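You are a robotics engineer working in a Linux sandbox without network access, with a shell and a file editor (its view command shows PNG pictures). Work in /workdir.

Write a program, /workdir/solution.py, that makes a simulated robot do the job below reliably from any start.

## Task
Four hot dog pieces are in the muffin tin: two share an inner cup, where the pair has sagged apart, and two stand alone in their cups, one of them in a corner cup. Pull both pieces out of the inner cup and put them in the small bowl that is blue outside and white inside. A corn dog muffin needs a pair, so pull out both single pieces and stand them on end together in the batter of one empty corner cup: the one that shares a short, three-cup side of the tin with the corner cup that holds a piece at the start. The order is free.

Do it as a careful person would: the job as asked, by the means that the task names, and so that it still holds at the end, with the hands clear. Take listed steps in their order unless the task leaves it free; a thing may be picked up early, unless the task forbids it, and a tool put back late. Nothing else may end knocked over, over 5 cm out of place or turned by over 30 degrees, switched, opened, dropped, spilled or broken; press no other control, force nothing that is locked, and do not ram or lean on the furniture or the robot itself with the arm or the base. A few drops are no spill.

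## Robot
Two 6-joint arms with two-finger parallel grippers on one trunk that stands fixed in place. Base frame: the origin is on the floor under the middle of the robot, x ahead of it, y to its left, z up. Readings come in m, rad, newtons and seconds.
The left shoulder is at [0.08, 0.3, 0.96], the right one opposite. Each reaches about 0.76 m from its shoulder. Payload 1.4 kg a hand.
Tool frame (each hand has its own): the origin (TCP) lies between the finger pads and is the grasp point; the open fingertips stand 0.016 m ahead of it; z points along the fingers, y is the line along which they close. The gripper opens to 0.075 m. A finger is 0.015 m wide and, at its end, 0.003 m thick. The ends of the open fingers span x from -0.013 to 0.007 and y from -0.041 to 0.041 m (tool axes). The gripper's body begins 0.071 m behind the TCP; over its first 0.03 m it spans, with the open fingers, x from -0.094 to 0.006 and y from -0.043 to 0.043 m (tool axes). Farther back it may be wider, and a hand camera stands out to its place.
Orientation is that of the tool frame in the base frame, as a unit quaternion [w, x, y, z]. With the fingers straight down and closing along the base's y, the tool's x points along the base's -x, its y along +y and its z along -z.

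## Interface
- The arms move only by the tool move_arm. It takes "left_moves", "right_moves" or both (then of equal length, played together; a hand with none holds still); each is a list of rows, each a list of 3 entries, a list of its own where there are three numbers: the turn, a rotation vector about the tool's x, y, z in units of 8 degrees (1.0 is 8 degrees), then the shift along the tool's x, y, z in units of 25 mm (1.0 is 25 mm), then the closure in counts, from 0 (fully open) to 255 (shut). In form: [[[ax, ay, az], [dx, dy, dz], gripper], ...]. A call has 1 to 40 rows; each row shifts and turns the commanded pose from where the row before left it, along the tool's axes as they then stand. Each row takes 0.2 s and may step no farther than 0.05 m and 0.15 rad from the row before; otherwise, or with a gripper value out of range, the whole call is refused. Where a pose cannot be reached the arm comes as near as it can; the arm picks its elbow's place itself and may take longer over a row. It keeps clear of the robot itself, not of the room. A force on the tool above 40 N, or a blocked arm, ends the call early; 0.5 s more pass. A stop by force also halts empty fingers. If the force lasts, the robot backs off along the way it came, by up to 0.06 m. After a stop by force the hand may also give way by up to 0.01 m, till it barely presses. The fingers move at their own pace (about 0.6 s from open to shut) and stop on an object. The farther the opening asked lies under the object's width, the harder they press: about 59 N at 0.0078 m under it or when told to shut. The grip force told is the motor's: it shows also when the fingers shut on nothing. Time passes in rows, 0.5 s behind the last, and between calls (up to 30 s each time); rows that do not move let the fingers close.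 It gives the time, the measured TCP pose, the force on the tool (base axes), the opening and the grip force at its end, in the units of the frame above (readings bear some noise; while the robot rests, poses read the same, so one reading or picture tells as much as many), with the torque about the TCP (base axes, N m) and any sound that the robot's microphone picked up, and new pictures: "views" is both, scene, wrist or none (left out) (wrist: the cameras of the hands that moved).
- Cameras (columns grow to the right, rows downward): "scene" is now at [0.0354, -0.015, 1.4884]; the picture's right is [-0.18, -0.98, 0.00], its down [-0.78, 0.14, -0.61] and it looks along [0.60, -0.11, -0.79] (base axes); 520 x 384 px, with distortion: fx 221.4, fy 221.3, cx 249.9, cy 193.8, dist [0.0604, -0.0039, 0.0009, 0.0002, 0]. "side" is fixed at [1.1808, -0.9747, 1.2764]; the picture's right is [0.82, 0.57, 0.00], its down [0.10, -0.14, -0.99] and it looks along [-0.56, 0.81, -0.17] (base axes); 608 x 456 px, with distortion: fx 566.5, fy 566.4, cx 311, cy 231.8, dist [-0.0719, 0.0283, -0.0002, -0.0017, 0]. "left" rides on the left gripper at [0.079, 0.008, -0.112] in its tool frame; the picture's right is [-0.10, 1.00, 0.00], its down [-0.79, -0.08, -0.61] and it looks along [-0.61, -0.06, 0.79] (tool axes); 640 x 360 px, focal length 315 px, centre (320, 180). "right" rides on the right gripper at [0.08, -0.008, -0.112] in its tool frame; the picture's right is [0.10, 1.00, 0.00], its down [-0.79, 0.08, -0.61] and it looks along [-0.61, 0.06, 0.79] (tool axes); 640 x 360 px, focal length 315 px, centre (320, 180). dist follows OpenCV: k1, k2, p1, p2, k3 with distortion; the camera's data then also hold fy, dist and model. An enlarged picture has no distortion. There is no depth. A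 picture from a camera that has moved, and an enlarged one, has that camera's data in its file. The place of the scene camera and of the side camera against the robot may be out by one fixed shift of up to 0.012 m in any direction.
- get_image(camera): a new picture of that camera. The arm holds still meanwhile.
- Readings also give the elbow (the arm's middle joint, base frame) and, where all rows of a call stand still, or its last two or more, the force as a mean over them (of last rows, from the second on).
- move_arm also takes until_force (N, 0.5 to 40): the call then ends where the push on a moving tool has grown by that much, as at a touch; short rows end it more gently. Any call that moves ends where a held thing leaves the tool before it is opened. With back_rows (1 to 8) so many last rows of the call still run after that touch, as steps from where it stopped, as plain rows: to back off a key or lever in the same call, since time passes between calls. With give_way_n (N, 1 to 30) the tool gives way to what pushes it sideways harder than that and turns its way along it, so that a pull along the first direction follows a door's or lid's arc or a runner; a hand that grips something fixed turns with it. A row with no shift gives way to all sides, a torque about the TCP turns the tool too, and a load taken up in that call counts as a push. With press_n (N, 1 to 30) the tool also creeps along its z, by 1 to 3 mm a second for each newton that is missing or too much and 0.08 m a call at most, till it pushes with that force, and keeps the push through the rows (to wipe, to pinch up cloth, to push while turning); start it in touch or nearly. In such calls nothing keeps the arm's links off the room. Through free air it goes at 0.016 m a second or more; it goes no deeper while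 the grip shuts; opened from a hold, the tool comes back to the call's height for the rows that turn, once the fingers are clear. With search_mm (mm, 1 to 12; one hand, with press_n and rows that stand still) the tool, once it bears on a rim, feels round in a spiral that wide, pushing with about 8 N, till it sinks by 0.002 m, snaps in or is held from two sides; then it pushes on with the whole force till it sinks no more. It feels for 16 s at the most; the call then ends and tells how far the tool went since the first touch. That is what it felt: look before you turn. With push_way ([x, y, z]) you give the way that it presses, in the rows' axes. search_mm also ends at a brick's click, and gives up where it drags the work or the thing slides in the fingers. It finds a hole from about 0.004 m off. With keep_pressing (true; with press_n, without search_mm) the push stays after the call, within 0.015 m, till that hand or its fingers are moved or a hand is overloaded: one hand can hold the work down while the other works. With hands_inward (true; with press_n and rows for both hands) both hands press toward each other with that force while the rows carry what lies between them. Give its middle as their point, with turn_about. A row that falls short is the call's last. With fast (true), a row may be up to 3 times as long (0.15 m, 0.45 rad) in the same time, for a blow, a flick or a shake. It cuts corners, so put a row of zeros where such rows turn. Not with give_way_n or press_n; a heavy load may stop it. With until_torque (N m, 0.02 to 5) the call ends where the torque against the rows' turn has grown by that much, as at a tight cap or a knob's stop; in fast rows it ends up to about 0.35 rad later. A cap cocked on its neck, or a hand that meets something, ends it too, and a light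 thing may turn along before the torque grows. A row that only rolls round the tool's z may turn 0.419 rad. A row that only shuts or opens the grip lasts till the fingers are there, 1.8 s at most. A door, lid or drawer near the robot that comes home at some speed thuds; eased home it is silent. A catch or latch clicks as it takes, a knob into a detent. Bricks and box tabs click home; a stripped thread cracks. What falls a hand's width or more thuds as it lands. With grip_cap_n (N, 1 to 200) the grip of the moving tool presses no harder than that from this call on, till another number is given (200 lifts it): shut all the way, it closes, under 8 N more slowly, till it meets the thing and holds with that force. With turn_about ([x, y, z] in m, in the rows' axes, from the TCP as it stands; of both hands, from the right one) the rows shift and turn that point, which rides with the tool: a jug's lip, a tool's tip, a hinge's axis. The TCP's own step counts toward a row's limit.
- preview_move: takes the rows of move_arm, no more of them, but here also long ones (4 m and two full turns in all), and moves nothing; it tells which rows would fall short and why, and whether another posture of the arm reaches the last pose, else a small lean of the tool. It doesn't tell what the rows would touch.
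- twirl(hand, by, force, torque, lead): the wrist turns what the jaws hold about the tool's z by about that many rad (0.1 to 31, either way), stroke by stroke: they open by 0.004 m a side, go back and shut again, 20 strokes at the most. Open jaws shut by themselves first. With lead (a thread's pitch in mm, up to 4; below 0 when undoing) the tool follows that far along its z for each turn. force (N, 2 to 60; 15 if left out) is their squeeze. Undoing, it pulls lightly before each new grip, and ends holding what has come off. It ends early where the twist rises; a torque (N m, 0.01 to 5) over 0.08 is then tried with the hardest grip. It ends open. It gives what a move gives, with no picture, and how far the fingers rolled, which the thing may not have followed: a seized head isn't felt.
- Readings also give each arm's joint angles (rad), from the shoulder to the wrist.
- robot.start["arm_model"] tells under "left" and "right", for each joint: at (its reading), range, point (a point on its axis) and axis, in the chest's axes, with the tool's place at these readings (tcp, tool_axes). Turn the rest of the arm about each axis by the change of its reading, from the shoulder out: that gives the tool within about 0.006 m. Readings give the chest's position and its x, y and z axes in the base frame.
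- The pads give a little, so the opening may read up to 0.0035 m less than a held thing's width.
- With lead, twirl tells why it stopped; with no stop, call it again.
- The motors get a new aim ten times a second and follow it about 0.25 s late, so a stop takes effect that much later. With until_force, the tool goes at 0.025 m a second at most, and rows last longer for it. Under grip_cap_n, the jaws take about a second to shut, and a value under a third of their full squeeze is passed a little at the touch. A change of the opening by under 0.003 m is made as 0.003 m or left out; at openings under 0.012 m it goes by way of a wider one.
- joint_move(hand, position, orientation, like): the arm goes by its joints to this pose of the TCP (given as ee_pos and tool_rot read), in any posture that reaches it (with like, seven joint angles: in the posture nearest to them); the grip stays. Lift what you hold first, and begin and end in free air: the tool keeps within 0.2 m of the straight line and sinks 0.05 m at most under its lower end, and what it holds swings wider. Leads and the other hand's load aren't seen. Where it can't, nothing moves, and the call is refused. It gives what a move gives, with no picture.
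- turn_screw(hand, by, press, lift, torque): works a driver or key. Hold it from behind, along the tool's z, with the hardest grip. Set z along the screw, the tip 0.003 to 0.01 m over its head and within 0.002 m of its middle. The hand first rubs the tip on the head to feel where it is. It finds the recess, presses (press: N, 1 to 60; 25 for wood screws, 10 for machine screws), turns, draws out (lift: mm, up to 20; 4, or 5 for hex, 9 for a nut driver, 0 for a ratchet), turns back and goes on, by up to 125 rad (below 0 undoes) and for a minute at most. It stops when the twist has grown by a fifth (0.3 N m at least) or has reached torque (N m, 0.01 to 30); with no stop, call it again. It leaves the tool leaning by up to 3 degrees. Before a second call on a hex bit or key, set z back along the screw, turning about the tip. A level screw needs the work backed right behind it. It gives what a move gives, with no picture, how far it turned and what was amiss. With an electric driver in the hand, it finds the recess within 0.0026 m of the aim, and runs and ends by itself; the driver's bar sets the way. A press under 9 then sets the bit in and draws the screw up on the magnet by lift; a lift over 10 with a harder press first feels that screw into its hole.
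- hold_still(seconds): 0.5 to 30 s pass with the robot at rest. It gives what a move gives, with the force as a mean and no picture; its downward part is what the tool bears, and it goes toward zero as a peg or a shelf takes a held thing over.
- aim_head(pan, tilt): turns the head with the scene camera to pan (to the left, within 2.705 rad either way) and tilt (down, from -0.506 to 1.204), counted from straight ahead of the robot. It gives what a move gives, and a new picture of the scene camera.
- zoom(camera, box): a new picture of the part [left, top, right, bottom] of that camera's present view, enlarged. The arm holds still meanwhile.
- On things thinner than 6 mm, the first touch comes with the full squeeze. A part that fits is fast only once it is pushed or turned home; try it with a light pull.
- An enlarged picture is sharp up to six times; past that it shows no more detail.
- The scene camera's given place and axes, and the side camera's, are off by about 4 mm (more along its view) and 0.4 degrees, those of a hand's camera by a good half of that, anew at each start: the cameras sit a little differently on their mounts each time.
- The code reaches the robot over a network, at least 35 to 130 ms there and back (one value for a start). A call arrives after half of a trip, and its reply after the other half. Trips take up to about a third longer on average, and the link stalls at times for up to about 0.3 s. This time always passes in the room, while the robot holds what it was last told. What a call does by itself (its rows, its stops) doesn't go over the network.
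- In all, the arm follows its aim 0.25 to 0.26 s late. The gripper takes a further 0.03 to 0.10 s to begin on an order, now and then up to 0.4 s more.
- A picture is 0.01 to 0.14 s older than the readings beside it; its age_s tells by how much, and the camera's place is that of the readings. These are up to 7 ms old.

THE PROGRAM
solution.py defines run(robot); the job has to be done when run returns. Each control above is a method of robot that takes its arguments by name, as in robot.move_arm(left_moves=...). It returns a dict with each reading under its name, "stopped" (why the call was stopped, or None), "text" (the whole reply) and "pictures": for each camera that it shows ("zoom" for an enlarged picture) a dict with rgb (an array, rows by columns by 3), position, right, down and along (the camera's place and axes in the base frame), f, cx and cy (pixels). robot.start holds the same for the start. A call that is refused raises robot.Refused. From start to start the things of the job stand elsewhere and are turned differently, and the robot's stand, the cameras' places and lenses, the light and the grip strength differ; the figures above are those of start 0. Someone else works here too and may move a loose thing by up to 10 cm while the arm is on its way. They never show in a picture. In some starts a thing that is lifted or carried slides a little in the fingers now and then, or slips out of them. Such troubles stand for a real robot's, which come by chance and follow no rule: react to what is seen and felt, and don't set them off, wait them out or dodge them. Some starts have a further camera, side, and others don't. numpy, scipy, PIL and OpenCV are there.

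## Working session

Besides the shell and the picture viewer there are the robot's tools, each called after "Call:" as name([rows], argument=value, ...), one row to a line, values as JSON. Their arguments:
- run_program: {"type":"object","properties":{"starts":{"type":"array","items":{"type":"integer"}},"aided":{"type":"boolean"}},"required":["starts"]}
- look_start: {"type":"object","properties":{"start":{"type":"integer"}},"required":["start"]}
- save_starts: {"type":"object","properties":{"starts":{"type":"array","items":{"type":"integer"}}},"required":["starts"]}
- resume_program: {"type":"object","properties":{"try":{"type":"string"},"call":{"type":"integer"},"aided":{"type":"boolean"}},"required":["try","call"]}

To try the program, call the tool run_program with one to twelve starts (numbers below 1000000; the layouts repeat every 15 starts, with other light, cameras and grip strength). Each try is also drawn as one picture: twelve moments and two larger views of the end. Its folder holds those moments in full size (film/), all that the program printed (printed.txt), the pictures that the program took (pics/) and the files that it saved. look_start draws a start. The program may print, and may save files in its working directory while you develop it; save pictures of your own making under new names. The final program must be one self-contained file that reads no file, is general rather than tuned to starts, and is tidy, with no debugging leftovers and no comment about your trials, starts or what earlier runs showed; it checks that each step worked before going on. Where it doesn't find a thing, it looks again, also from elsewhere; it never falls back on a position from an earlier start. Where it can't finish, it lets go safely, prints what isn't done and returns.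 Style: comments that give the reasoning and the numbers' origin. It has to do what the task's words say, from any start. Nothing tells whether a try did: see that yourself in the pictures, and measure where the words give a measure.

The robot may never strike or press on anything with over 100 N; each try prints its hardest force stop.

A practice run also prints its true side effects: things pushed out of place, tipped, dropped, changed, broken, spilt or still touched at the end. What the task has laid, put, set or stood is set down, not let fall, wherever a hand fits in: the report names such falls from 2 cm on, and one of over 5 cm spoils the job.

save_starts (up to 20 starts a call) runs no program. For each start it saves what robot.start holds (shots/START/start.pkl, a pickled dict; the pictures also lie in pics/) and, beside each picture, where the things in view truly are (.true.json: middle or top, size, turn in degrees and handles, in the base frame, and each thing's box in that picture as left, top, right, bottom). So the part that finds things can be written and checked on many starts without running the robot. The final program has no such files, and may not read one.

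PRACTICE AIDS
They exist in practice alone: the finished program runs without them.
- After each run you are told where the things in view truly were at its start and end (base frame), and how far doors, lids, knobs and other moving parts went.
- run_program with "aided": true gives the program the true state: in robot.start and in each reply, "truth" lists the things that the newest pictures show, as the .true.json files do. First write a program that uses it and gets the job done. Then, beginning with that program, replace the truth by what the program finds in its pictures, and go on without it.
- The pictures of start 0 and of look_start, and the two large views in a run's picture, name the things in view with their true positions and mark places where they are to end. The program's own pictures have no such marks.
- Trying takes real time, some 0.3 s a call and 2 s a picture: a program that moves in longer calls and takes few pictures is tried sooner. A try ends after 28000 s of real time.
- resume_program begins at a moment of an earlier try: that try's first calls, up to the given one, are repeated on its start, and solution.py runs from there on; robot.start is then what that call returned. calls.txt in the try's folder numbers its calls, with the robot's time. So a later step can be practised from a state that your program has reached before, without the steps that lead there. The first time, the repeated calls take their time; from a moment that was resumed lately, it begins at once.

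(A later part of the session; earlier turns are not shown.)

```bash
cd /workdir && cat src/job.py src/act.py src/dbg.py
```

```text
GRASP = np.array([-0.002, 0, 0.001])
TIP = np.array([0.007, 0, 0.016])
CAMERA = np.array([0.079, 0, -0.112])
HOVER = WORKTOP + 0.14
TILTS = np.radians(np.arange(10, 66, 2.5))
SWINGS = np.radians(np.arange(-45, 46, 7.5))
FIRST_FIT = np.array([0.01] * 3 + [0.05] * 3)
NEXT_FIT = np.array([0.006] * 3 + [0.025] * 3)


def hand_points(width):
    back = np.array([0, 0.006, 0.013, 0.022, 0.033, 0.046, 0.06, 0.078])
    fingers = [np.c_[x, side * (width / 2 + thickness), 0.016 - back] for side in (1, -1)
               for x in (0.007 + 0 * back, 0.001 - 0.9 * back) for thickness in (0 * back, 0.003 + 0.27 * back)]
    body = [[0.006, y, z] for y in (-0.043, -0.02, 0, 0.02, 0.043) for z in (-0.071, -0.1, -0.13)]
    stalk = [[x, 0, -0.118] for x in (0.025, 0.045, 0.065)]
    camera = [[0.083, y, -0.118] for y in (-0.018, 0, 0.018)]
    points = np.concatenate(fingers + [body, stalk, camera])
    radii = 0.001 + 0.05 * size(points - TIP)
    radii[:64] -= 0.05 * width / 2
    radii[-3:] += 0.014
    return points, radii


def grid(*values):
    return [v.ravel() for v in np.meshgrid(*values)]


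def off_line(a, b):
    return np.abs((a - b + np.pi / 2) % np.pi - np.pi / 2)


class Grasp:
    def __init__(self, hand, p, R, width, sweep, piece):
        self.hand, self.p, self.R, self.width, self.sweep, self.piece = hand, p, R, width, sweep, piece

    def held(self):
        piece, R = self.piece, self.R
        length = np.clip((piece.top[2] - CUP_FLOOR) / piece.up[2], 0.045, 0.068)
        return Piece((piece.top - self.p - self.sweep) @ R * [1, 0, 1], piece.up @ R * [1, 0, 1], np.array([0.0, 1, 0]), length)


class Job:
    def __init__(self, robot):
        self.robot = robot
        self.hands = [Hand(robot, "left"), Hand(robot, "right")]
        self.counter = Counter(None, None)
        self.pieces = {}
        self.scene = None
        self.scene_fix = np.eye(3), np.zeros(3)

    def park(self, hand):
        yaw = hand.sign * np.radians(25)
        home = np.r_[(hand.shoulder + 0.28 * level(yaw))[:2], HOVER + 0.02]
        if size(hand.p - home) > 0.03:
            lifted = [(np.r_[hand.p[:2], HOVER], hand.R)] if hand.p[2] < HOVER - 0.01 else []
            hand.move(*lifted, (home, tool_axes(yaw, np.radians(38))), step=0.04)

    def zoom(self, centre, half):
        pixels = self.scene.project(centre + np.array(grid(*[(-h, h) for h in half])).T)
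        box = np.clip([np.floor(pixels.min(0)), np.ceil(pixels.max(0))], 0, self.scene.red.shape[::-1])
        view = View(self.robot.zoom(camera="scene", box=box.astype(int).ravel().tolist())["pictures"]["zoom"])
        view.displace(*self.scene_fix)
        return view

    def scene_views(self):
        for pan, tilt in ((0, 0.8), (0.35, 0.85), (-0.35, 0.85), (0, 1.0)):
            self.scene = View(self.robot.aim_head(pan=pan, tilt=tilt)["pictures"]["scene"])
            yield self.scene

    def locate(self, known, spot, fit, name):
        found = fit(known) if known else None
        if found is None:
            guesses = (guess for view in self.scene_views() for guess in spot(view))
            found = next((found for found in map(fit, guesses) if found is not None), None)
        if found is None:
            raise Setback(f"the {name} is not to be seen")
        return found

    def fit_tin(self, guess):
        self.scene_fix = np.eye(3), np.zeros(3)
        view = self.zoom(guess.centre, np.abs(guess.axes[:, :2]) @ TIN_HALF + 0.025)
        (R, t), quality = fit_rims(view, guess, guess.centre, np.array([0.008, 0.008, 0.006, 0.01, 0.01, 0.04]))
        if quality < 0.76:
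            return None
        tin = Tin(R @ guess.centre + t, heading(R @ guess.axes[:, 0]))
        fix = tin.axes @ (R @ guess.axes).T
        self.scene_fix = fix, tin.centre - fix @ (R @ guess.centre + t)
        view.displace(*self.scene_fix)
        old = self.counter.tin
        if old is not None:
            if np.cos(tin.yaw - old.yaw) < 0:
                tin = Tin(tin.centre, tin.yaw + np.pi)
            R = tin.axes @ old.axes.T
            for name, piece in self.pieces.items():
                if old.outside(piece.middle) < 0:
                    self.pieces[name] = piece.displaced(R, tin.centre - R @ old.centre)
        self.counter.tin = tin
        return view

    def fit_bowl(self, guess):
        view = self.zoom(guess.centre - 0.03 * UP, [0.1, 0.1, 0.035])
        (R, t), quality = fit_rims(view, guess, guess.centre, np.array([0.012, 0.012, 0.003, 0.002, 0.002, 0.002]))
        bowl = Bowl(R @ guess.centre + t)
        _, _, wall, inside, blue = bowl.probes(view)
        if quality < 0.7 or np.median(sample(blue, view.project(wall)) - sample(blue, view.project(inside))) < 0.2:
            return None
        self.counter.bowl = bowl
        return view

    def locate_both(self):
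        for hand in self.hands:
            self.park(hand)
        return (self.locate(self.counter.tin, lambda view: [spot_tin(view)[1]], self.fit_tin, "muffin tin"),
                self.locate(self.counter.bowl, lambda view: [b for _, b in spot_bowls(view)], self.fit_bowl, "blue bowl"))

    def look(self, hand, target, swing=0.0):
        yaw, tilt, distance = grid(-hand.sign * np.radians(np.arange(0, 66, 5)), np.radians(np.arange(25, 51, 5)), [0.3, 0.34, 0.38])
        R = tool_axes(yaw, tilt)
        p = target - distance[:, None] * tool_axes(yaw, tilt + np.radians(21))[:, :, 2] - R @ CAMERA
        cost = self.reach_cost(hand, p, R) + ((np.abs(yaw) - np.radians(50) - swing) / 0.25) ** 2 + ((tilt - 0.55) / 0.2) ** 2 + (distance - 0.3) / 0.05
        hand.move((p[cost.argmin()], R[cost.argmin()]), step=0.04)
        view = hand.view()
        good = hand.register(view, self.counter.tin, FIRST_FIT, 0.5)
        self.park(hand)
        return [view] if good else []

    def reach_cost(self, hand, p, R):
        q, miss = hand.joints_for(p, R)
        return np.where((miss < 0.001) & (q[:, 2] > 0.56), (np.maximum(0.85 - q[:, 2], 0) / 0.2) ** 2, np.inf)

    def pose_cost(self, hand, p, R, width, pieces):
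        points, radii = hand_points(width)
        points = p[:, None] + points @ R.transpose(0, 2, 1)
        gaps = np.min([self.counter.clearance(points)] + [piece.distance(points) for piece in pieces], 0) - radii
        cost = np.where(gaps.min(1) > -0.001, (np.maximum(0.015 - gaps[:, 64:].min(1), 0) / 0.01) ** 2, np.inf)
        free = np.isfinite(cost)
        if free.any():
            cost[free] += self.reach_cost(hand, p[free], R[free])
        return cost

    def others(self, *names):
        return [piece for name, piece in self.pieces.items() if name not in names]

    def grasps(self, hand, name):
        piece, tin = self.pieces[name], self.counter.tin
        yaw, tilt = grid(heading(piece.top - hand.shoulder) + SWINGS, TILTS)
        R = tool_axes(yaw, tilt)
        skew = off_line(yaw + np.pi / 2, heading(piece.face))
        if piece.lean < 0.45:
            point, sweep, upright, width = piece.at(0.012), np.zeros(3), piece, 0.034
        else:
            cup = tin.cups[size(tin.cups - piece.at(0.035)).argmin()]
            root = (piece.at(0.048) - cup) * [1, 1, 0]
            root = cup + root * min(1, 0.012 / size(root))
            point, width = piece.at(0.011), 0.048
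            sweep = (root - point) * [1, 1, 0]
            upright = Piece(np.r_[root[:2], CUP_FLOOR + 0.052], UP, piece.face, 0.052)
            skew = np.maximum(skew, 1.5 * off_line(yaw + np.pi / 2, heading(piece.up)))
        p = point - R @ GRASP
        p[:, 2] = np.maximum(piece.top[2] - 0.006 - (R @ GRASP)[:, 2], TIN_TOP + 0.0025 - (R @ TIP)[:, 2])
        cost = self.pose_cost(hand, p, R, width, self.others(name)) + (skew / 0.5) ** 2 + (skew / 0.8) ** 8 + ((tilt - 0.6) / 0.5) ** 2
        if sweep.any():
            cost += self.pose_cost(hand, p + sweep, R, width, self.others(name))
        return cost, [Grasp(hand, *pose, width, sweep, upright) for pose in zip(p, R)]

    def stand_pose(self, hand, name, held, cup):
        centre = self.counter.tin.cups[cup]
        there = [p for p in self.others(name) if self.counter.tin.cup_at(p.at(0.03)) == cup]
        yaw, lean = grid(heading(centre - hand.shoulder) + SWINGS, np.radians([0, -4, 4, -8, 8, -14, 14, -22, 22]))
        R, side = tool_axes(yaw, np.arctan2(-held.up[0], -held.up[2]) + lean), level(yaw + np.pi / 2)
        cost = (lean / 0.06) ** 2 + (off_line(yaw, self.counter.tin.yaw) / 1.2) ** 2
        if there:
            mate = there[0].at(0.012)
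            foot = mate - side * 0.02 * np.sign(side @ (mate - centre))[:, None]
            cost += (off_line(yaw + np.pi / 2, heading(there[0].face)) / 0.2) ** 2
        else:
            foot = centre + side * (0.01 if cup == self.goal and name in self.singles else 0)
        p = np.c_[foot[:, :2], np.full(len(foot), CUP_FLOOR)] - R @ held.foot
        p[:, 2] = np.maximum(p[:, 2], TIN_TOP + 0.001 - (R @ TIP)[:, 2])
        cost += self.pose_cost(hand, p, R, 0.015, [piece for piece in self.others(name) if piece not in there])
        return cost.min(), p[cost.argmin()], R[cost.argmin()]

    def bowl_pose(self, hand, name, held):
        bowl = self.counter.bowl
        yaw, tilt, back, aside = grid(heading(bowl.centre - hand.shoulder) + SWINGS[::2], TILTS[::2], [0, 0.02], [-0.015, 0.015])
        R = tool_axes(yaw, tilt)
        foot = bowl.centre - back[:, None] * level(yaw) + aside[:, None] * level(yaw + np.pi / 2)
        foot[:, 2] = bowl.floor(foot) + 0.004
        p = foot - R @ held.foot
        up = R @ held.up
        cost = self.pose_cost(hand, p, R, 0.025, self.others(name)) + (size(up + 0.35 * level(yaw) - UP) / 0.5) ** 2 + back / 0.02
        if len(self.in_bowl):
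            cost += (np.maximum(0.02 - size((foot[:, None] - self.in_bowl)[..., :2]).min(1), 0) / 0.01) ** 2
        return cost.min(), p[cost.argmin()], R[cost.argmin()]

    def placing(self, hand, name, held, cup):
        return self.bowl_pose(hand, name, held) if cup is None else self.stand_pose(hand, name, held, cup)

    def route(self, hand, name, cup):
        cost, grasps = self.grasps(hand, name)
        best = np.inf, None
        for row in np.arange(cost.size).reshape(len(TILTS), -1):
            k = row[cost[row].argmin()]
            if cost[k] < best[0]:
                total = cost[k] + self.placing(hand, name, grasps[k].held(), cup)[0]
                if total < best[0]:
                    best = total, grasps[k]
        return best

    def survey(self):
        scene, bowl_view = self.locate_both()
        self.bowl_view = bowl_view
        tin = self.counter.tin
        if not self.pieces:
            rows, columns = np.nonzero(scene.red > 0.9)
            rays = scene.rays(np.c_[columns, rows].astype(float))
            spots = scene.p + rays * (TIN_TOP + 0.015 - scene.p[2]) / rays[:, 2:]
            spots = spots[tin.outside(spots) < 0]
        else:
            spots = np.array([piece.middle for piece in self.pieces.values()])
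        target = np.r_[(spots.min(0) + spots.max(0))[:2] / 2 if len(spots) else tin.centre[:2], TIN_TOP + 0.015]
        views = [scene]
        for swing in (0.0, -0.35):
            for hand in self.hands:
                if len(views) < 3:
                    views += self.look(hand, target, swing)
        if len(views) < 3:
            raise Setback("the hands' cameras do not make out the tin")
        self.views = views
        return find_pieces(views, self.counter, tin.centre, 0.22, list(self.pieces.values()))

    def first_survey(self):
        pieces, tin = self.survey(), self.counter.tin
        cups = [tin.cup_at(piece.at(0.035)) for piece in pieces]
        pair = [k for k, cup in enumerate(cups) if cup is not None and cups.count(cup) == 2]
        singles = [k for k, cup in enumerate(cups) if cup is not None and cups.count(cup) == 1]
        corners = [cups[k] for k in singles if cups[k] in (0, 2, 9, 11)]
        if len(pair) != 2 or len(singles) != 2 or len(corners) != 1:
            raise Setback("a pair and two single pieces, one in a corner cup, are not what is seen")
        self.goal = {0: 2, 2: 0, 9: 11, 11: 9}[corners[0]]
        pair.sort(key=lambda k: pieces[k].lean)
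        singles.sort(key=lambda k: pieces[k].top[2])
        self.pair, self.singles = ["upright piece of the pair", "sagging piece of the pair"], ["shorter single piece", "taller single piece"]
        self.pieces = {name: pieces[k] for name, k in zip(self.pair + self.singles, pair + singles)}
        self.in_bowl = []

    def update(self):
        found, names = self.survey(), list(self.pieces)
        distance = np.array([[size(self.pieces[name].at(0.015) - piece.at(0.015)) for piece in found] for name in names]).reshape(len(names), -1)
        rows, columns = linear_sum_assignment(np.sqrt(distance))
        for row, column in zip(rows, columns):
            self.pieces[names[row]] = found[column]
        self.unseen = [name for row, name in enumerate(names) if row not in rows]

    def check(self):
        scene, self.bowl_view = self.locate_both()
        self.views = [scene]
        for name, piece in self.pieces.items():
            seen, match = fit_piece(piece, [scene], self.counter, CLOSE, self.others(name))
            if match < 0.6 or size(seen.top - piece.top) > 0.005:
                return self.update()
            self.pieces[name] = seen

    def close_on(self, hand, thickness):
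        for under in (0.0007, 0.0009, 0.0012, 0.0016, 0.0022):
            with suppress(Setback):
                hand.jaws(*np.arange(hand.width - 0.005, thickness + 0.004, -0.005), thickness + 0.004)
                hand.jaws(thickness - under)
            if hand.squeeze > 3:
                return
        raise Setback("the fingers met nothing")

    def hover(self, hand, p, R, thing, back, height):
        hand.move((np.r_[p[:2], height] - back * level(heading(R[:, 2])), R))
        view = hand.view()
        if not hand.register(view, thing, NEXT_FIT if thing is self.counter.tin else BOWL_FIT, 0.45):
            raise Setback("things are not where they were")
        return view

    def descend(self, hand, p, R):
        hand.move((p + 0.04 * UP, R))
        hand.move((p + 0.012 * UP, R), step=0.008)
        hand.move((p, R), step=0.004)
        hand.settle(p, R)

    def pick(self, name, grasp):
        piece, hand, R = self.pieces[name], grasp.hand, grasp.R
        view = self.hover(hand, grasp.p, R, self.counter.tin, 0.05, grasp.p[2] + 0.065)
        seen, match = fit_piece(piece, [view, self.views[0]], self.counter, CLOSE, self.others(name))
        if match < 0.5 or size(seen.top - piece.top) > 0.008:
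            raise Setback(f"the {name} is not where it was")
        p = grasp.p + (seen.at(0.01) - piece.at(0.01)) * [1, 1, 0]
        hand.jaws(grasp.width)
        self.descend(hand, p, R)
        if grasp.sweep.any():
            p = p + grasp.sweep
            hand.move((p, R), step=0.004)
        self.close_on(hand, 0.0088)
        hand.move((p + 0.035 * UP, R), step=0.006)
        hand.move((np.r_[p[:2], HOVER], R), step=0.015)
        return grasp.held()

    def check_held(self, hand, view, held, name):
        seen, match = fit_piece(held.displaced(hand.R, hand.p), [view], self.counter, IN_HAND, self.others(name))
        if hand.squeeze < 2 and match < 0.3:
            raise Setback(f"the {name} is not in the fingers")
        return seen.displaced(hand.R.T, -hand.R.T @ hand.p) if match > 0.5 else held

    def put(self, hand, name, held, cup):
        cost, p, R = self.placing(hand, name, held, cup)
        if not np.isfinite(cost):
            raise Setback(f"the {hand.side} hand cannot set the {name} down there")
        view = self.hover(hand, p, R, *((self.counter.bowl, 0.08) if cup is None else (self.counter.tin, 0.05)), HOVER)
        held = self.check_held(hand, view, held, name)
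        again = self.placing(hand, name, held, cup)
        if np.isfinite(again[0]):
            _, p, R = again
        hand.move((np.r_[p[:2], HOVER], R))
        self.descend(hand, p, R)
        placed = held.displaced(hand.R, hand.p)
        hand.jaws(0.025 if cup is None else 0.015)
        if cup is None:
            del self.pieces[name]
            self.in_bowl.append(placed.foot)
        else:
            self.pieces[name] = placed
        hand.move((p + 0.03 * UP, R), step=0.006)
        hand.move((np.r_[p[:2], HOVER], R))
        hand.jaws(OPEN)

    def transfer(self, name):
        cup = self.goal if name in self.singles else None
        here = self.counter.tin.cup_at(self.pieces[name].at(0.035))
        plans = [(*self.route(hand, name, cup), cup) for hand in self.hands]
        if min(plan[0] for plan in plans) > 3 and cup is None and here != self.goal:
            plans += [(cost + 3, grasp, self.goal) for cost, grasp in (self.route(hand, name, self.goal) for hand in self.hands)]
        cost, grasp, cup = min(plans, key=lambda plan: plan[0])
        if grasp is None:
            raise Setback(f"neither hand reaches the {name}")
        self.put(grasp.hand, name, self.pick(name, grasp), cup)

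    def press_together(self):
        a, b = (self.pieces[name] for name in self.singles)
        middle = (a.at(0.012) + b.at(0.012)) / 2
        plans = []
        for hand in self.hands:
            yaw, tilt = grid(heading(middle - hand.shoulder) + SWINGS, TILTS)
            R = tool_axes(yaw, tilt)
            p = middle - R @ GRASP
            p[:, 2] = TIN_TOP + 0.0025 - (R @ TIP)[:, 2]
            cost = self.pose_cost(hand, p, R, 0.055, []) + (off_line(yaw + np.pi / 2, heading(a.face + b.face * np.sign(a.face @ b.face))) / 0.2) ** 2 + ((tilt - 0.6) / 0.5) ** 2
            plans.append((cost.min(), p[cost.argmin()], R[cost.argmin()], hand))
        cost, p, R, hand = min(plans, key=lambda plan: plan[0])
        self.hover(hand, p, R, self.counter.tin, 0.05, p[2] + 0.065)
        hand.jaws(0.055)
        self.descend(hand, p, R)
        hand.jaws(*np.arange(0.05, 0.021, -0.004), 0.019, 0.019)
        hand.jaws(0.03)
        for name, piece in zip(self.singles, (a, b)):
            offset = (piece.top - hand.p) @ hand.R[:, 1]
            self.pieces[name] = Piece(piece.top + hand.R[:, 1] * (0.005 * np.sign(offset) - offset), UP, hand.R[:, 1], piece.length)
        hand.move((p + 0.03 * UP, R), step=0.006)
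        hand.move((np.r_[p[:2], HOVER], R))
        hand.jaws(OPEN)

    def stands(self, name):
        piece = self.pieces[name]
        return self.counter.tin.cup_at(piece.at(0.035)) == self.goal and piece.lean < 0.4

    def prepare(self):
        for hand in self.hands:
            hand.move((hand.p - [0.02, 0, 0], hand.R), (np.r_[hand.p[0] - 0.02, hand.p[1], max(hand.p[2], WORKTOP + 0.08)], hand.R))
            self.park(hand)
            hand.view()

    def do(self):
        self.prepare()
        self.first_survey()
        for _ in range(10):
            todo = [name for name in self.pieces if name in self.pair or not self.stands(name)]
            if not todo:
                break
            try:
                self.transfer(todo[0])
                self.check()
            except Setback as setback:
                print("Setback:", setback)
                for hand in self.hands:
                    hand.jaws(OPEN)
                self.update()
                if self.unseen or any(piece.lean > 1.1 for piece in self.pieces.values()):
                    raise Setback("lost")
        self.press_together()
        self.update()


CLOSE = np.array([0.003, 0.003, 0.002, 0.05, 0.05, 0.1, 0.001])
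IN_HAND = np.array([0.002, 0.002, 0.002, 0.04, 0.12, 0.05, 0.003])
BOWL_FIT = np.array([0.008] * 3 + [0.015] * 3)


def run(robot):
    try:
        Job(robot).do()
    except Setback as setback:
        print("Not done:", setback)


# ---- dev only ----
import time as _time, pickle as _pickle, traceback as _tb
import io as _io, builtins as _b
_buf = _io.StringIO(); _bp = _b.print
def print(*a, **k): _bp(*a, file=_buf, **k)
np.set_printoptions(suppress=True, precision=3, linewidth=220)
_S = dict(tin=None, last={}, n=0, log=[], t=0)
def _ang(R): return '%.0f/%.0f' % (np.degrees(heading(R[:, 1])) - 90, np.degrees(np.arccos(-R[2, 2])))
def _rel(J, x): return ((x - J.counter.tin.centre * [1, 1, 0]) * 1e3).round(1)
def _pc(J, p): return '%s up%s f%.0f L%.0f' % (_rel(J, p.top), p.up.round(2), np.degrees(heading(p.face)) % 180, p.length * 1e3)
class _Proxy:
    def __init__(s, r): s._r = r; s.start = r.start; s.Refused = r.Refused; s._see(r.start)
    def _see(s, rep):
        for o in rep.get('truth') or []:
            if o['name'] == 'muffin tin': _S['tin'] = np.array(o['centre']) * [1, 1, 0]
        for o in rep.get('truth') or []:
            if o['name'] in ('hot dog piece', 'muffin tin', 'cereal bowl') and _S['tin'] is not None:
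                k = o['name'][:3] + ({.058: 'A', .049: 'B', .055: 'C', .063: 'D'}.get(round(max(o['size']), 3), str(o['size'])) if o['name'][0] == 'h' else '')
                c = np.array(o['centre']) - (_S['tin'] if k != 'muf' else 0); v = np.r_[c * 1e3, o.get('tilt', 0) / 2]
                if k not in _S['last'] or np.abs(_S['last'][k] - v).max() > 1.6:
                    _S['last'][k] = v; print('      >', k, (c * 1e3).round(), 'yaw', o.get('yaw'), 'tilt', o.get('tilt'), o.get('foot_top_z'))
    def __getattr__(s, n):
        f = getattr(s._r, n)
        def g(**k):
            rep = f(**k); _S['n'] += 1; _S['t'] = rep.get('t', _S['t']); s._see(rep)
            if rep.get('stopped'): print('   !! call', _S['n'], rep['stopped'])
            for key in rep:
                if 'reach' in key or 'sound' in key or 'heard' in key: print('   !! call', _S['n'], key, rep[key])
            _S['rep'] = rep
            return rep
        return g
def _wrap(cls, name, after=None, before=None):
    f = getattr(cls, name)
    def g(self, *a, **k):
        if before: before(self, *a, **k)
        r = f(self, *a, **k)
        if after: after(self, r, *a, **k)
        return r
    setattr(cls, name, g)
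_fr = fit_rims
def fit_rims(view, thing, pivot, spread, seed=0):
    r = _fr(view, thing, pivot, spread, seed); (R, t), q = r
    _S['fit'] = 'q%.2f d%s r%s' % (q, ((R @ pivot + t - pivot) * 1e3).round(1), np.degrees(turn_vector(R)).round(1))
    if q < .55: print('    low', type(thing).__name__, 'call', _S['n'], _S['fit'])
    return r
_fp = fit_piece
def fit_piece(*a, **k):
    r = _fp(*a, **k); _S['pf'] = r; return r
_wrap(Hand, 'register', lambda s, r, v, th, *a: print('   reg', s.side, type(th).__name__, r, _S['fit'], 'shift', (s.shift * 1e3).round(1), 'mnt', (s.mount * 1e3).round(1), _ang(s.R)))
_wrap(Hand, 'settle', lambda s, r, p, R: print('   at#%d' % _S['n'], s.side, p.round(4), _ang(R), 'err', ((s.p - p) * 1e3).round(1), np.degrees(turn_vector(s.R @ R.T)).round(1), 'q4 %.2f' % s.q[2], 'F', _S['rep'][s.side + '_contact_force']))
_wrap(Job, 'close_on', lambda s, r, h, t: print('   grip w %.4f F %.1f' % (h.width, h.squeeze)))
_wrap(Hand, 'jaws', lambda s, r, *w: w[-1] < .012 and print('     jaws #%d %.4f -> %.4f F %.1f' % (_S['n'], w[-1], s.width, s.squeeze)))
def _sv(s, r, *a, **k):
    print(' survey #%d t=%.0f' % (_S['n'], _S['t']), s.counter.tin.centre[:2], '%.1f' % np.degrees(s.counter.tin.yaw), s.counter.bowl.centre[:2])
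    for p in r: print('     ', _pc(s, p))
_wrap(Job, 'survey', _sv)
_wrap(Job, 'pick', before=lambda s, n, g: print('PICK #%d' % _S['n'], g.hand.side, n, _rel(s, g.p), _ang(g.R), g.width, g.sweep), after=lambda s, r, n, g: print('   lifted w %.4f F %.1f' % (g.hand.width, g.hand.squeeze), 'match %.2f' % _S['pf'][1], _pc(s, _S['pf'][0])))
_wrap(Job, 'put', before=lambda s, h, n, held, cup: print('PUT #%d' % _S['n'], h.side, n, cup))
_wrap(Job, 'check_held', lambda s, r, h, v, held, n: print('   held F %.1f match %.2f' % (h.squeeze, _S['pf'][1]), 'foot', (held.foot * 1e3).round(1), '->', (r.foot * 1e3).round(1), 'world mid', _rel(s, h.p + h.R @ r.middle), 'lean %.0f' % np.degrees(r.displaced(h.R, h.p).lean)))
_wrap(Job, 'press_together', before=lambda s: print('PRESS #%d' % _S['n']))
_wrap(Job, 'check', lambda s, r: print(' checked #%d t=%.0f' % (_S['n'], _S['t']), s.counter.bowl.centre[:2], *['\n      ' + _pc(s, p) for p in s.pieces.values() if s.counter.tin.cup_at(p.middle) == s.goal]))
_run = run
def run(robot):
    t0 = _time.process_time()
    try: _run(_Proxy(robot))
    except Exception: _tb.print_exc(file=_buf)
    print('END calls', _S['n'], 't', _S['t'], 'cpu %.0f' % (_time.process_time() - t0))
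    open('log.txt', 'w').write(_buf.getvalue())
    _bp(*[l for l in _buf.getvalue().split('\n') if l.startswith(('Setback', 'Not done', 'END', 'Trace', '   !!')) or 'Error' in l][-8:], sep='\n')
```

```bash
cd /workdir && cat src/see.py
```

```text
class View:
    def __init__(self, picture):
        self.rgb = np.asarray(picture["rgb"]).astype(np.float32)
        self.p = np.array(picture["position"], float)
        self.R = Rotation.from_matrix(np.c_[picture["right"], picture["down"], picture["along"]]).as_matrix()
        self.f = float(picture["f"])
        self.centre = np.array([picture["cx"], picture["cy"]]) - 0.5
        self.dist = picture.get("dist")
        self.free = np.ones(self.rgb.shape[:2], np.float32)
        log = np.log(cv2.GaussianBlur(self.rgb, (0, 0), 0.7) + 10)
        r, g, b = np.moveaxis(log, -1, 0)
        red = (r - g) - 0.35 * np.maximum(g - b, 0)
        self.red = np.clip((red - np.median(red[g > np.median(g)]) - 0.12) / 0.16, 0, 1)
        self.yellow = np.clip(g - b - 0.5 * np.maximum(r - g - 0.3, 0), 0, 0.7)
        self.blue = np.clip(b - r + 0.25, 0, 0.8)
        log = np.log(cv2.GaussianBlur(self.rgb, (0, 0), 0.8) + 25)
        gx, gy = (cv2.Sobel(log, cv2.CV_32F, *d, scale=1 / 8) for d in ((1, 0), (0, 1)))
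        edges = np.stack([(gx * gx).mean(2), (gx * gy).mean(2), (gy * gy).mean(2)], -1)
        self.edges = edges / (edges[..., :1] + edges[..., 2:] + 0.04 ** 2)

    def displace(self, R, t):
        self.p, self.R = R @ self.p + t, R @ self.R

    def project(self, points):
        d = (points - self.p) @ self.R
        xy = d[..., :2] / np.maximum(d[..., 2:], 1e-3)
        if self.dist is not None:
            r2 = np.minimum((xy ** 2).sum(-1, keepdims=True), 4)
            xy = xy * (1 + self.dist[0] * r2 + self.dist[1] * r2 ** 2)
        return xy * self.f + self.centre

    def rays(self, pixels):
        xy = (pixels - self.centre) / self.f
        return unit(np.concatenate([xy, np.ones_like(xy[..., :1])], -1) @ self.R.T)

    def outward(self, points, out):
        here = self.project(points)
        along = self.project(points + 0.001 * np.cross(UP, out)) - here
        normal = unit(np.stack([along[..., 1], -along[..., 0]], -1))
        per_mm = ((self.project(points + 0.001 * out) - here) * normal).sum(-1, keepdims=True)
        return normal * np.sign(per_mm), np.abs(per_mm)


def sample(image, pixels):
    shape, count = pixels.shape[:-1], pixels.size // 2
    flat = np.zeros(((count // 1024 + 1) * 1024, 2), np.float32)
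    flat[:count] = np.clip(pixels.reshape(-1, 2), -1e4, 1e4)
    values = cv2.remap(image, flat.reshape(-1, 1024, 2), None, cv2.INTER_LINEAR)
    return values.reshape((-1,) + image.shape[2:])[:count].reshape(shape + image.shape[2:])


def edge_across(edges, pixels, normal):
    e = sample(edges, pixels)
    return e[..., 0] * normal[..., 0] ** 2 + 2 * e[..., 1] * normal[..., 0] * normal[..., 1] + e[..., 2] * normal[..., 1] ** 2


def blur(image, sigma):
    return cv2.GaussianBlur(image, (0, 0), sigma)


class Tin:
    def __init__(self, centre, yaw):
        self.centre, self.yaw = np.array([centre[0], centre[1], TIN_TOP]), yaw
        self.axes = turn(yaw * UP)
        self.cups = self.centre + CUPS @ self.axes.T

    def rim(self, count):
        out = np.tile(level(np.arange(3 * count // 10) * 2 * np.pi / (3 * count // 10)), (12, 1))
        return np.repeat(self.cups, len(out) // 12, 0) + CUP_RIM * out, out

    def outside(self, points):
        return (np.abs((points - self.centre) @ self.axes)[..., :2] - TIN_HALF).max(-1)

    def cup_at(self, point):
        distances = size((self.cups - point)[:, :2])
        return int(distances.argmin()) if distances.min() < CUP_RIM else None

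    def probes(self, view):
        rim, out = self.rim(40)
        return rim, out, rim - 0.0195 * out - 0.005 * UP, rim + 0.0075 * out, view.yellow


class Bowl:
    def __init__(self, centre):
        self.centre = np.array([centre[0], centre[1], BOWL_TOP])

    def rim(self, count):
        out = level(np.arange(count) * 2 * np.pi / count)
        return self.centre + BOWL_RIM * out, out

    def radius(self, points):
        return size((points - self.centre)[..., :2])

    def floor(self, points):
        r = np.clip(self.radius(points), 0.03, BOWL_RIM) / BOWL_RIM
        return BOWL_TOP - (BOWL_TOP - BOWL_FLOOR) * np.sqrt((1 - r ** 2) / (1 - (0.03 / BOWL_RIM) ** 2))

    def probes(self, view):
        rim, out = self.rim(60)
        facing = unit(view.p - self.centre) * [1, 1, 0]
        wall = level(heading(facing) + np.linspace(-1.1, 1.1, 60))
        near = self.centre + BOWL_RIM * wall
        return rim, out, near - 0.008 * UP, near - 0.008 * wall, view.blue


def misplacement(x, pivot):
    R = turn(x[3:])
    return R, pivot + x[:3] - R @ pivot


def search_rims(view, thing, pivot, spread, seed=0):
    rng = np.random.default_rng(seed)
    rim, out, coloured, plain, colour = thing.probes(view)
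    normal, _ = view.outward(rim, out)
    points = np.stack([rim, rim + 0.0075 * out, coloured, plain]) - pivot
    mean, cov = np.zeros(6), np.diag(spread ** 2)
    for step, sigma in enumerate((4, 4, 3, 3, 2, 2, 1.5, 1.2, 1, 1)):
        x = rng.multivariate_normal(mean, cov, 500 if step else 2500)
        turns = Rotation.from_rotvec(x[:, 3:]).as_matrix().transpose(0, 2, 1)
        pixels = view.project(points.reshape(-1, 3) @ turns + x[:, None, :3] + pivot).reshape(len(x), 4, -1, 2)
        edge = edge_across(blur(view.edges, sigma), pixels[:, :2], normal)
        tint = sample(blur(colour, sigma), pixels[:, 2:])
        free = sample(view.free, pixels)
        score = free[:, :2].min(1) * (edge[:, 0] - edge[:, 1]) + 0.4 * sigma * free[:, 2:].min(1) * (tint[:, 0] - tint[:, 1])
        best = x[np.argsort(0.1 * ((x / spread) ** 2).sum(1) - score.sum(1))[:50]]
        mean, cov = best.mean(0), 1.3 * np.cov(best.T) + np.diag((0.02 * spread) ** 2)
    return mean


def fit_rims(view, thing, pivot, spread, seed=0):
    x = search_rims(view, thing, pivot, spread, seed)
    rim, out = thing.rim(130)

    def seen_at(x):
        R, t = misplacement(x, pivot)
        return rim @ R.T + t

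    for window in (7, 5, 4, 3, 2.5, 2.5):
        pixels = view.project(seen_at(x))
        normal, per_mm = view.outward(seen_at(x), out)
        offsets = np.linspace(-window, window, 21)
        lip, gap = np.maximum(0.6 * per_mm, 0.5), np.maximum(4.5 * per_mm, 2.5)

        def edge(shifts):
            return np.mean([edge_across(view.edges, pixels[:, None] + (offsets + s)[..., None] * normal[:, None],
                                        normal[:, None]) for s in shifts], 0)

        strength = (edge([-lip, 0 * lip, lip]) - edge([gap, 1.4 * gap])) * np.exp(-0.5 * (offsets / window) ** 2)
        peak = strength.max(1)
        near = np.abs(offsets - offsets[strength.argmax(1), None]) < 0.8 * window
        weight = near * np.maximum(strength - 0.7 * peak[:, None], 0)
        found = pixels + (weight @ offsets / (weight.sum(1) + 1e-9))[:, None] * normal
        visible = (sample(view.free, pixels) > 0.99) & (sample(view.free, pixels + (1.4 * gap + window) * normal) > 0.99)
        used = visible & (peak > 0.1)

        def miss(x):
            return ((view.project(seen_at(x)) - found) * normal).sum(1) / (0.7 * np.hypot(1, per_mm[:, 0]))

        def residuals(x):
            r = miss(x)[used] * 2.5 / window
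            return np.r_[np.sign(r) * np.sqrt(np.log1p(r ** 2) * peak[used]) * window / 5, x / spread]

        x = least_squares(residuals, x, x_scale=spread, max_nfev=15).x
    quality = (used & (np.abs(miss(x)) < 1.2)).sum() / max(visible.sum(), 40)
    return misplacement(x, pivot), quality


def worktop_grid(height):
    x, y = np.mgrid[0.25:0.92:0.004, -0.8:0.8:0.004]
    return np.stack([x, y, np.full_like(x, height)], -1)


def spot_tin(view):
    grid = worktop_grid(TIN_TOP)
    yellow = blur(sample(view.yellow, view.project(grid)), 2.0)
    lands = np.array([[x, y, 0] for x in (-0.084, 0, 0.084) for y in (-0.125, -0.0435, 0.0435, 0.125)])
    padded, (rows, columns) = np.pad(yellow, 50), yellow.shape
    best = -np.inf, None
    for yaw in np.radians(np.arange(-90, 90, 3)):
        cups, between = (np.stack([padded[i:i + rows, j:j + columns] for i, j, _ in
                                   np.round(p @ turn(yaw * UP).T / 0.004).astype(int) + 50]) for p in (CUPS, lands))
        score = cups.mean(0) - cups.std(0) - between.mean(0) - between.std(0)
        if score.max() > best[0]:
            best = score.max(), Tin(grid.reshape(-1, 3)[score.argmax()], yaw)
    return best


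def spot_bowls(view):
    grid = worktop_grid(BOWL_TOP)
    wall = level(heading(view.p - grid)[..., None] + np.linspace(-0.9, 0.9, 9))
    near = grid[..., None, :] + BOWL_RIM * wall
    outside = sample(view.blue, view.project(near - 0.009 * UP))
    inside = sample(view.blue, view.project(near - 0.02 * wall))
    score = (outside - inside).mean(-1) - 0.5 * outside.std(-1)
    peaks = np.flatnonzero((score == ndimage.maximum_filter(score, 31)) & (score > 0.02))
    return [(score.flat[k], Bowl(grid.reshape(-1, 3)[k])) for k in peaks[np.argsort(-score.flat[peaks])[:4]]]


class Piece:
    def __init__(self, top, up, face, length=PIECE_LENGTH):
        self.top, self.up, self.length = np.array(top), unit(up), length
        self.face = unit(face - (face @ self.up) * self.up)
        self.axes = np.c_[np.cross(self.face, self.up), self.face, self.up]
        self.foot = self.at(length)
        self.middle = self.at(length / 2)
        self.lean = np.arccos(min(abs(self.up[2]), 1))

    def at(self, depth):
        return self.top - np.multiply.outer(depth, self.up)

    def displaced(self, R, t):
        return Piece(R @ self.top + t, R @ self.up, R @ self.face, self.length)

    def varied(self, x):
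        axes = self.axes @ turn(x[3:6])
        return Piece(self.top + x[:3], axes[:, 2], axes[:, 1], self.length + x[6])

    def distance(self, points):
        depth = np.clip((self.top - points) @ self.up, 0.005, self.length - 0.005)
        offset = (points - self.at(depth)) @ self.axes
        offset[..., 0] = np.maximum(np.abs(offset[..., 0]) - 0.005, 0)
        return size(offset) - 0.005

    def outline(self, view, pixels):
        ends = self.at(np.array([PIECE_HALF[2], self.length - PIECE_HALF[2]]))
        top, foot, *spokes = view.project(np.r_[ends, ends[0] + (self.axes * PIECE_HALF).T])
        spokes = np.array(spokes) - top
        scale = np.linalg.cholesky(np.linalg.inv(spokes.T @ spokes + 0.01 * np.eye(2)))
        u, line = (pixels - top) @ scale, (foot - top) @ scale
        share = np.clip(u @ line / (line @ line + 1e-9), 0, 1)
        return size(u - share[:, None] * line), ends[0] + share[:, None] * (ends[1] - ends[0])


class Counter:
    def __init__(self, tin, bowl):
        self.tin, self.bowl = tin, bowl

    def height(self, points):
        z = np.where(self.tin.outside(points) < 0, TIN_TOP, WORKTOP)
        return np.where(self.bowl.radius(points) < BOWL_RIM, self.bowl.floor(points), z)

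    def clearance(self, points):
        z = points[..., 2]
        tin = np.maximum(self.tin.outside(points), z - TIN_TOP)
        angle = np.linspace(0.45, np.pi / 2, 16)
        profile = np.c_[BOWL_RIM * np.sin(angle), BOWL_TOP - 0.066 * np.cos(angle)]
        bowl = size(np.stack([self.bowl.radius(points), z], -1)[..., None, :] - profile).min(-1) - 0.005
        return np.min([z - WORKTOP, tin, bowl], 0)

    def hidden(self, view, points):
        steps = points[:, None] + unit(view.p - points)[:, None] * np.arange(0, 0.12, 0.004)[:, None]
        in_bowl = self.bowl.radius(steps[:, :1]) < BOWL_RIM
        through_wall = (in_bowl != (self.bowl.radius(steps) < BOWL_RIM)) & (steps[..., 2] < BOWL_TOP)
        in_tin = (self.tin.outside(steps) < 0) & (steps[..., 2] < BATTER - 0.001)
        return (through_wall | in_tin).any(1)


def cover(reach, softness):
    return 0.5 + 0.5 * np.tanh((1 - reach) / softness)


def fit_piece(piece, views, counter, spread, others=()):
    x = np.zeros(7)
    for margin, softness in ((0.014, 0.6), (0.008, 0.35), (0.006, 0.25)):
        now, patches = piece.varied(x), []
        for view in views:
            per_m = view.f / size(now.middle - view.p)
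            ends, pad = view.project(np.array([now.top, now.foot])), (0.01 + margin) * per_m
            low, high = np.clip([ends.min(0) - pad, ends.max(0) + pad], 0, view.red.shape[::-1])
            step = 0.0012 * per_m
            pixels = np.mgrid[low[0]:high[0] + 1:step, low[1]:high[1] + 1:step].reshape(2, -1).T
            reach, points = now.outline(view, pixels)
            keep = (reach < 1 + margin / 0.005) & (sample(view.free, pixels) > 0.99)
            keep[keep] = (sample(view.red, pixels[keep]) > 0.7) | ~counter.hidden(view, points[keep] - 0.003 * UP)
            pixels = pixels[keep]
            behind = np.zeros(len(pixels))
            for other in others:
                if (other.middle - view.p) @ view.R[:, 2] > 0.06:
                    behind = np.maximum(behind, cover(other.outline(view, pixels)[0], softness))
            patches.append((view, pixels, sample(view.red, pixels), behind))

        def residuals(x):
            now = piece.varied(x)
            return np.concatenate([0.4 * (np.maximum(cover(now.outline(view, pixels)[0], softness), behind) - red)
                                   for view, pixels, red, behind in patches] + [x / spread])

        x = least_squares(residuals, x, x_scale=spread, max_nfev=12).x
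    now, hits = piece.varied(x), []
    for view, pixels, red, behind in patches:
        inside = now.outline(view, pixels)[0] < 1
        own = behind < 0.3
        hits.append([(red * inside)[own].sum(), np.maximum(red, inside)[own].sum()])
    shared, either = np.sum(hits, 0)
    return now, shared / max(either, 120 * len(views))


LOOSE = np.array([0.01, 0.01, 0.01, 0.5, 0.5, 0.8, 0.006])
NEAR = np.array([0.005, 0.005, 0.005, 0.2, 0.2, 0.3, 0.004])


def find_pieces(views, counter, centre, radius, expected=()):
    x, y, z = np.mgrid[-radius:radius:0.0025, -radius:radius:0.0025, WORKTOP + 0.002:WORKTOP + 0.085:0.0025]
    points = np.stack([x + centre[0], y + centre[1], z], -1).reshape(-1, 3)
    points = points[sample(views[0].red, views[0].project(points)) > 0.5]
    points = points[points[:, 2] > counter.height(points)]
    votes = np.zeros(len(points))
    for view in views:
        pixels = view.project(points)
        known = (sample(view.free, pixels) > 0.99) & ~counter.hidden(view, points + 0.003 * UP)
        votes += known * np.where(sample(view.red, pixels) > 0.5, 1, -9)
    points, pieces = points[votes >= 2], list(expected)
    matches = [0] * len(pieces)
    for k in 2 * list(range(len(pieces))):
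        pieces[k], matches[k] = fit_piece(pieces[k], views, counter, NEAR, pieces[:k] + pieces[k + 1:])
    pieces = [piece for piece, match in zip(pieces, matches) if match > 0.6]
    for piece in pieces:
        points = points[piece.distance(points) > 0.005]
    sure = len(pieces)
    while len(points) > 25 and len(pieces) < 6:
        crowd = (size(points[::5, None] - points) < 0.012).sum(1)
        cluster = points[size(points - points[::5][crowd.argmax()]) < 0.022]
        fits = [fit_piece(guess, views, counter, LOOSE, pieces) for guess in guesses(cluster, counter)]
        piece, match = max(fits, key=lambda fit: fit[1])
        explained = piece.distance(points) < 0.005
        if match > 0.5 and explained.sum() > 20:
            pieces.append(piece)
            points = points[~explained]
        else:
            points = points[size(points - cluster.mean(0)) > 0.022]
    for k in range(sure, len(pieces)):
        pieces[k] = fit_piece(pieces[k], views, counter, LOOSE, pieces[:k] + pieces[k + 1:])[0]
    return pieces


def guesses(cluster, counter):
    middle = cluster.mean(0)
    long_way = np.linalg.svd(cluster - middle, full_matrices=False)[2][0]
    long_way *= np.sign(long_way[2])
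    found = [Piece(middle + long_way * ((cluster - middle) @ long_way).max(), long_way, UP + [0, 0.1, 0])]
    cup = counter.tin.cup_at(middle - 0.01 * long_way)
    if cup is not None:
        up = unit(middle - counter.tin.cups[cup] + 0.06 * UP)
        top = middle + up * ((cluster - middle) @ up).max()
        found += [Piece(top, up, level(np.array(angle))) for angle in (0.5, 1.6, 2.7)]
    return found


def finger_corners(width, side):
    corners = np.array([[0.007, 0, 0.016], [0.001, 0, 0.016], [0.007, 0.003, 0.016], [0.001, 0.003, 0.016], [-0.015, 0, 0],
                        [0.007, 0, -0.062], [0.007, 0.024, -0.062], [-0.07, 0, -0.062], [-0.07, 0.024, -0.062]])
    return (corners + [0, width / 2, 0]) * [1, side, 1]


def mask_fingers(view, p, R, width):
    for side in (1, -1):
        outline = cv2.convexHull(view.project(p + finger_corners(width, side) @ R.T).astype(np.int32))
        cv2.fillConvexPoly(view.free, outline, 0)
        cv2.polylines(view.free, [outline], True, 0, 9)
    view.free[int(view.project(p + R @ [0.007, 0, -0.055])[1]):] = 0


def find_fingertip(picture, guess):
    corner = np.round(guess).astype(int) - 20
    grey = picture[corner[1]:corner[1] + 44, corner[0]:corner[0] + 41]
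    finger, behind = np.percentile(grey[-12:], 20), np.percentile(grey[:12], 30)
    labels, _ = ndimage.label(grey < 0.55 * finger + 0.45 * behind)
    if behind < 1.8 * finger + 10 or not labels[-1].any():
        return None
    rows, columns = np.nonzero(labels == np.bincount(labels[-1][labels[-1] > 0]).argmax())
    pointed = rows.min() > 2 and np.ptp(columns[rows < rows.min() + 8]) < 20
    return corner + [columns[rows < rows.min() + 3].mean(), rows.min() - 0.5] if pointed else None


def mount_error(view, brightest, p, R):
    tips = p + np.array([[0.007, side * (OPEN / 2 + 0.0019), 0.016] for side in (1, -1)]) @ R.T
    found = [find_fingertip(brightest, guess) for guess in view.project(tips)]
    if any(pixel is None for pixel in found):
        return None
    return least_squares(lambda x: np.r_[(view.project(tips - R @ x) - found).ravel(), x / 0.004], np.zeros(3), x_scale=0.001).x
```

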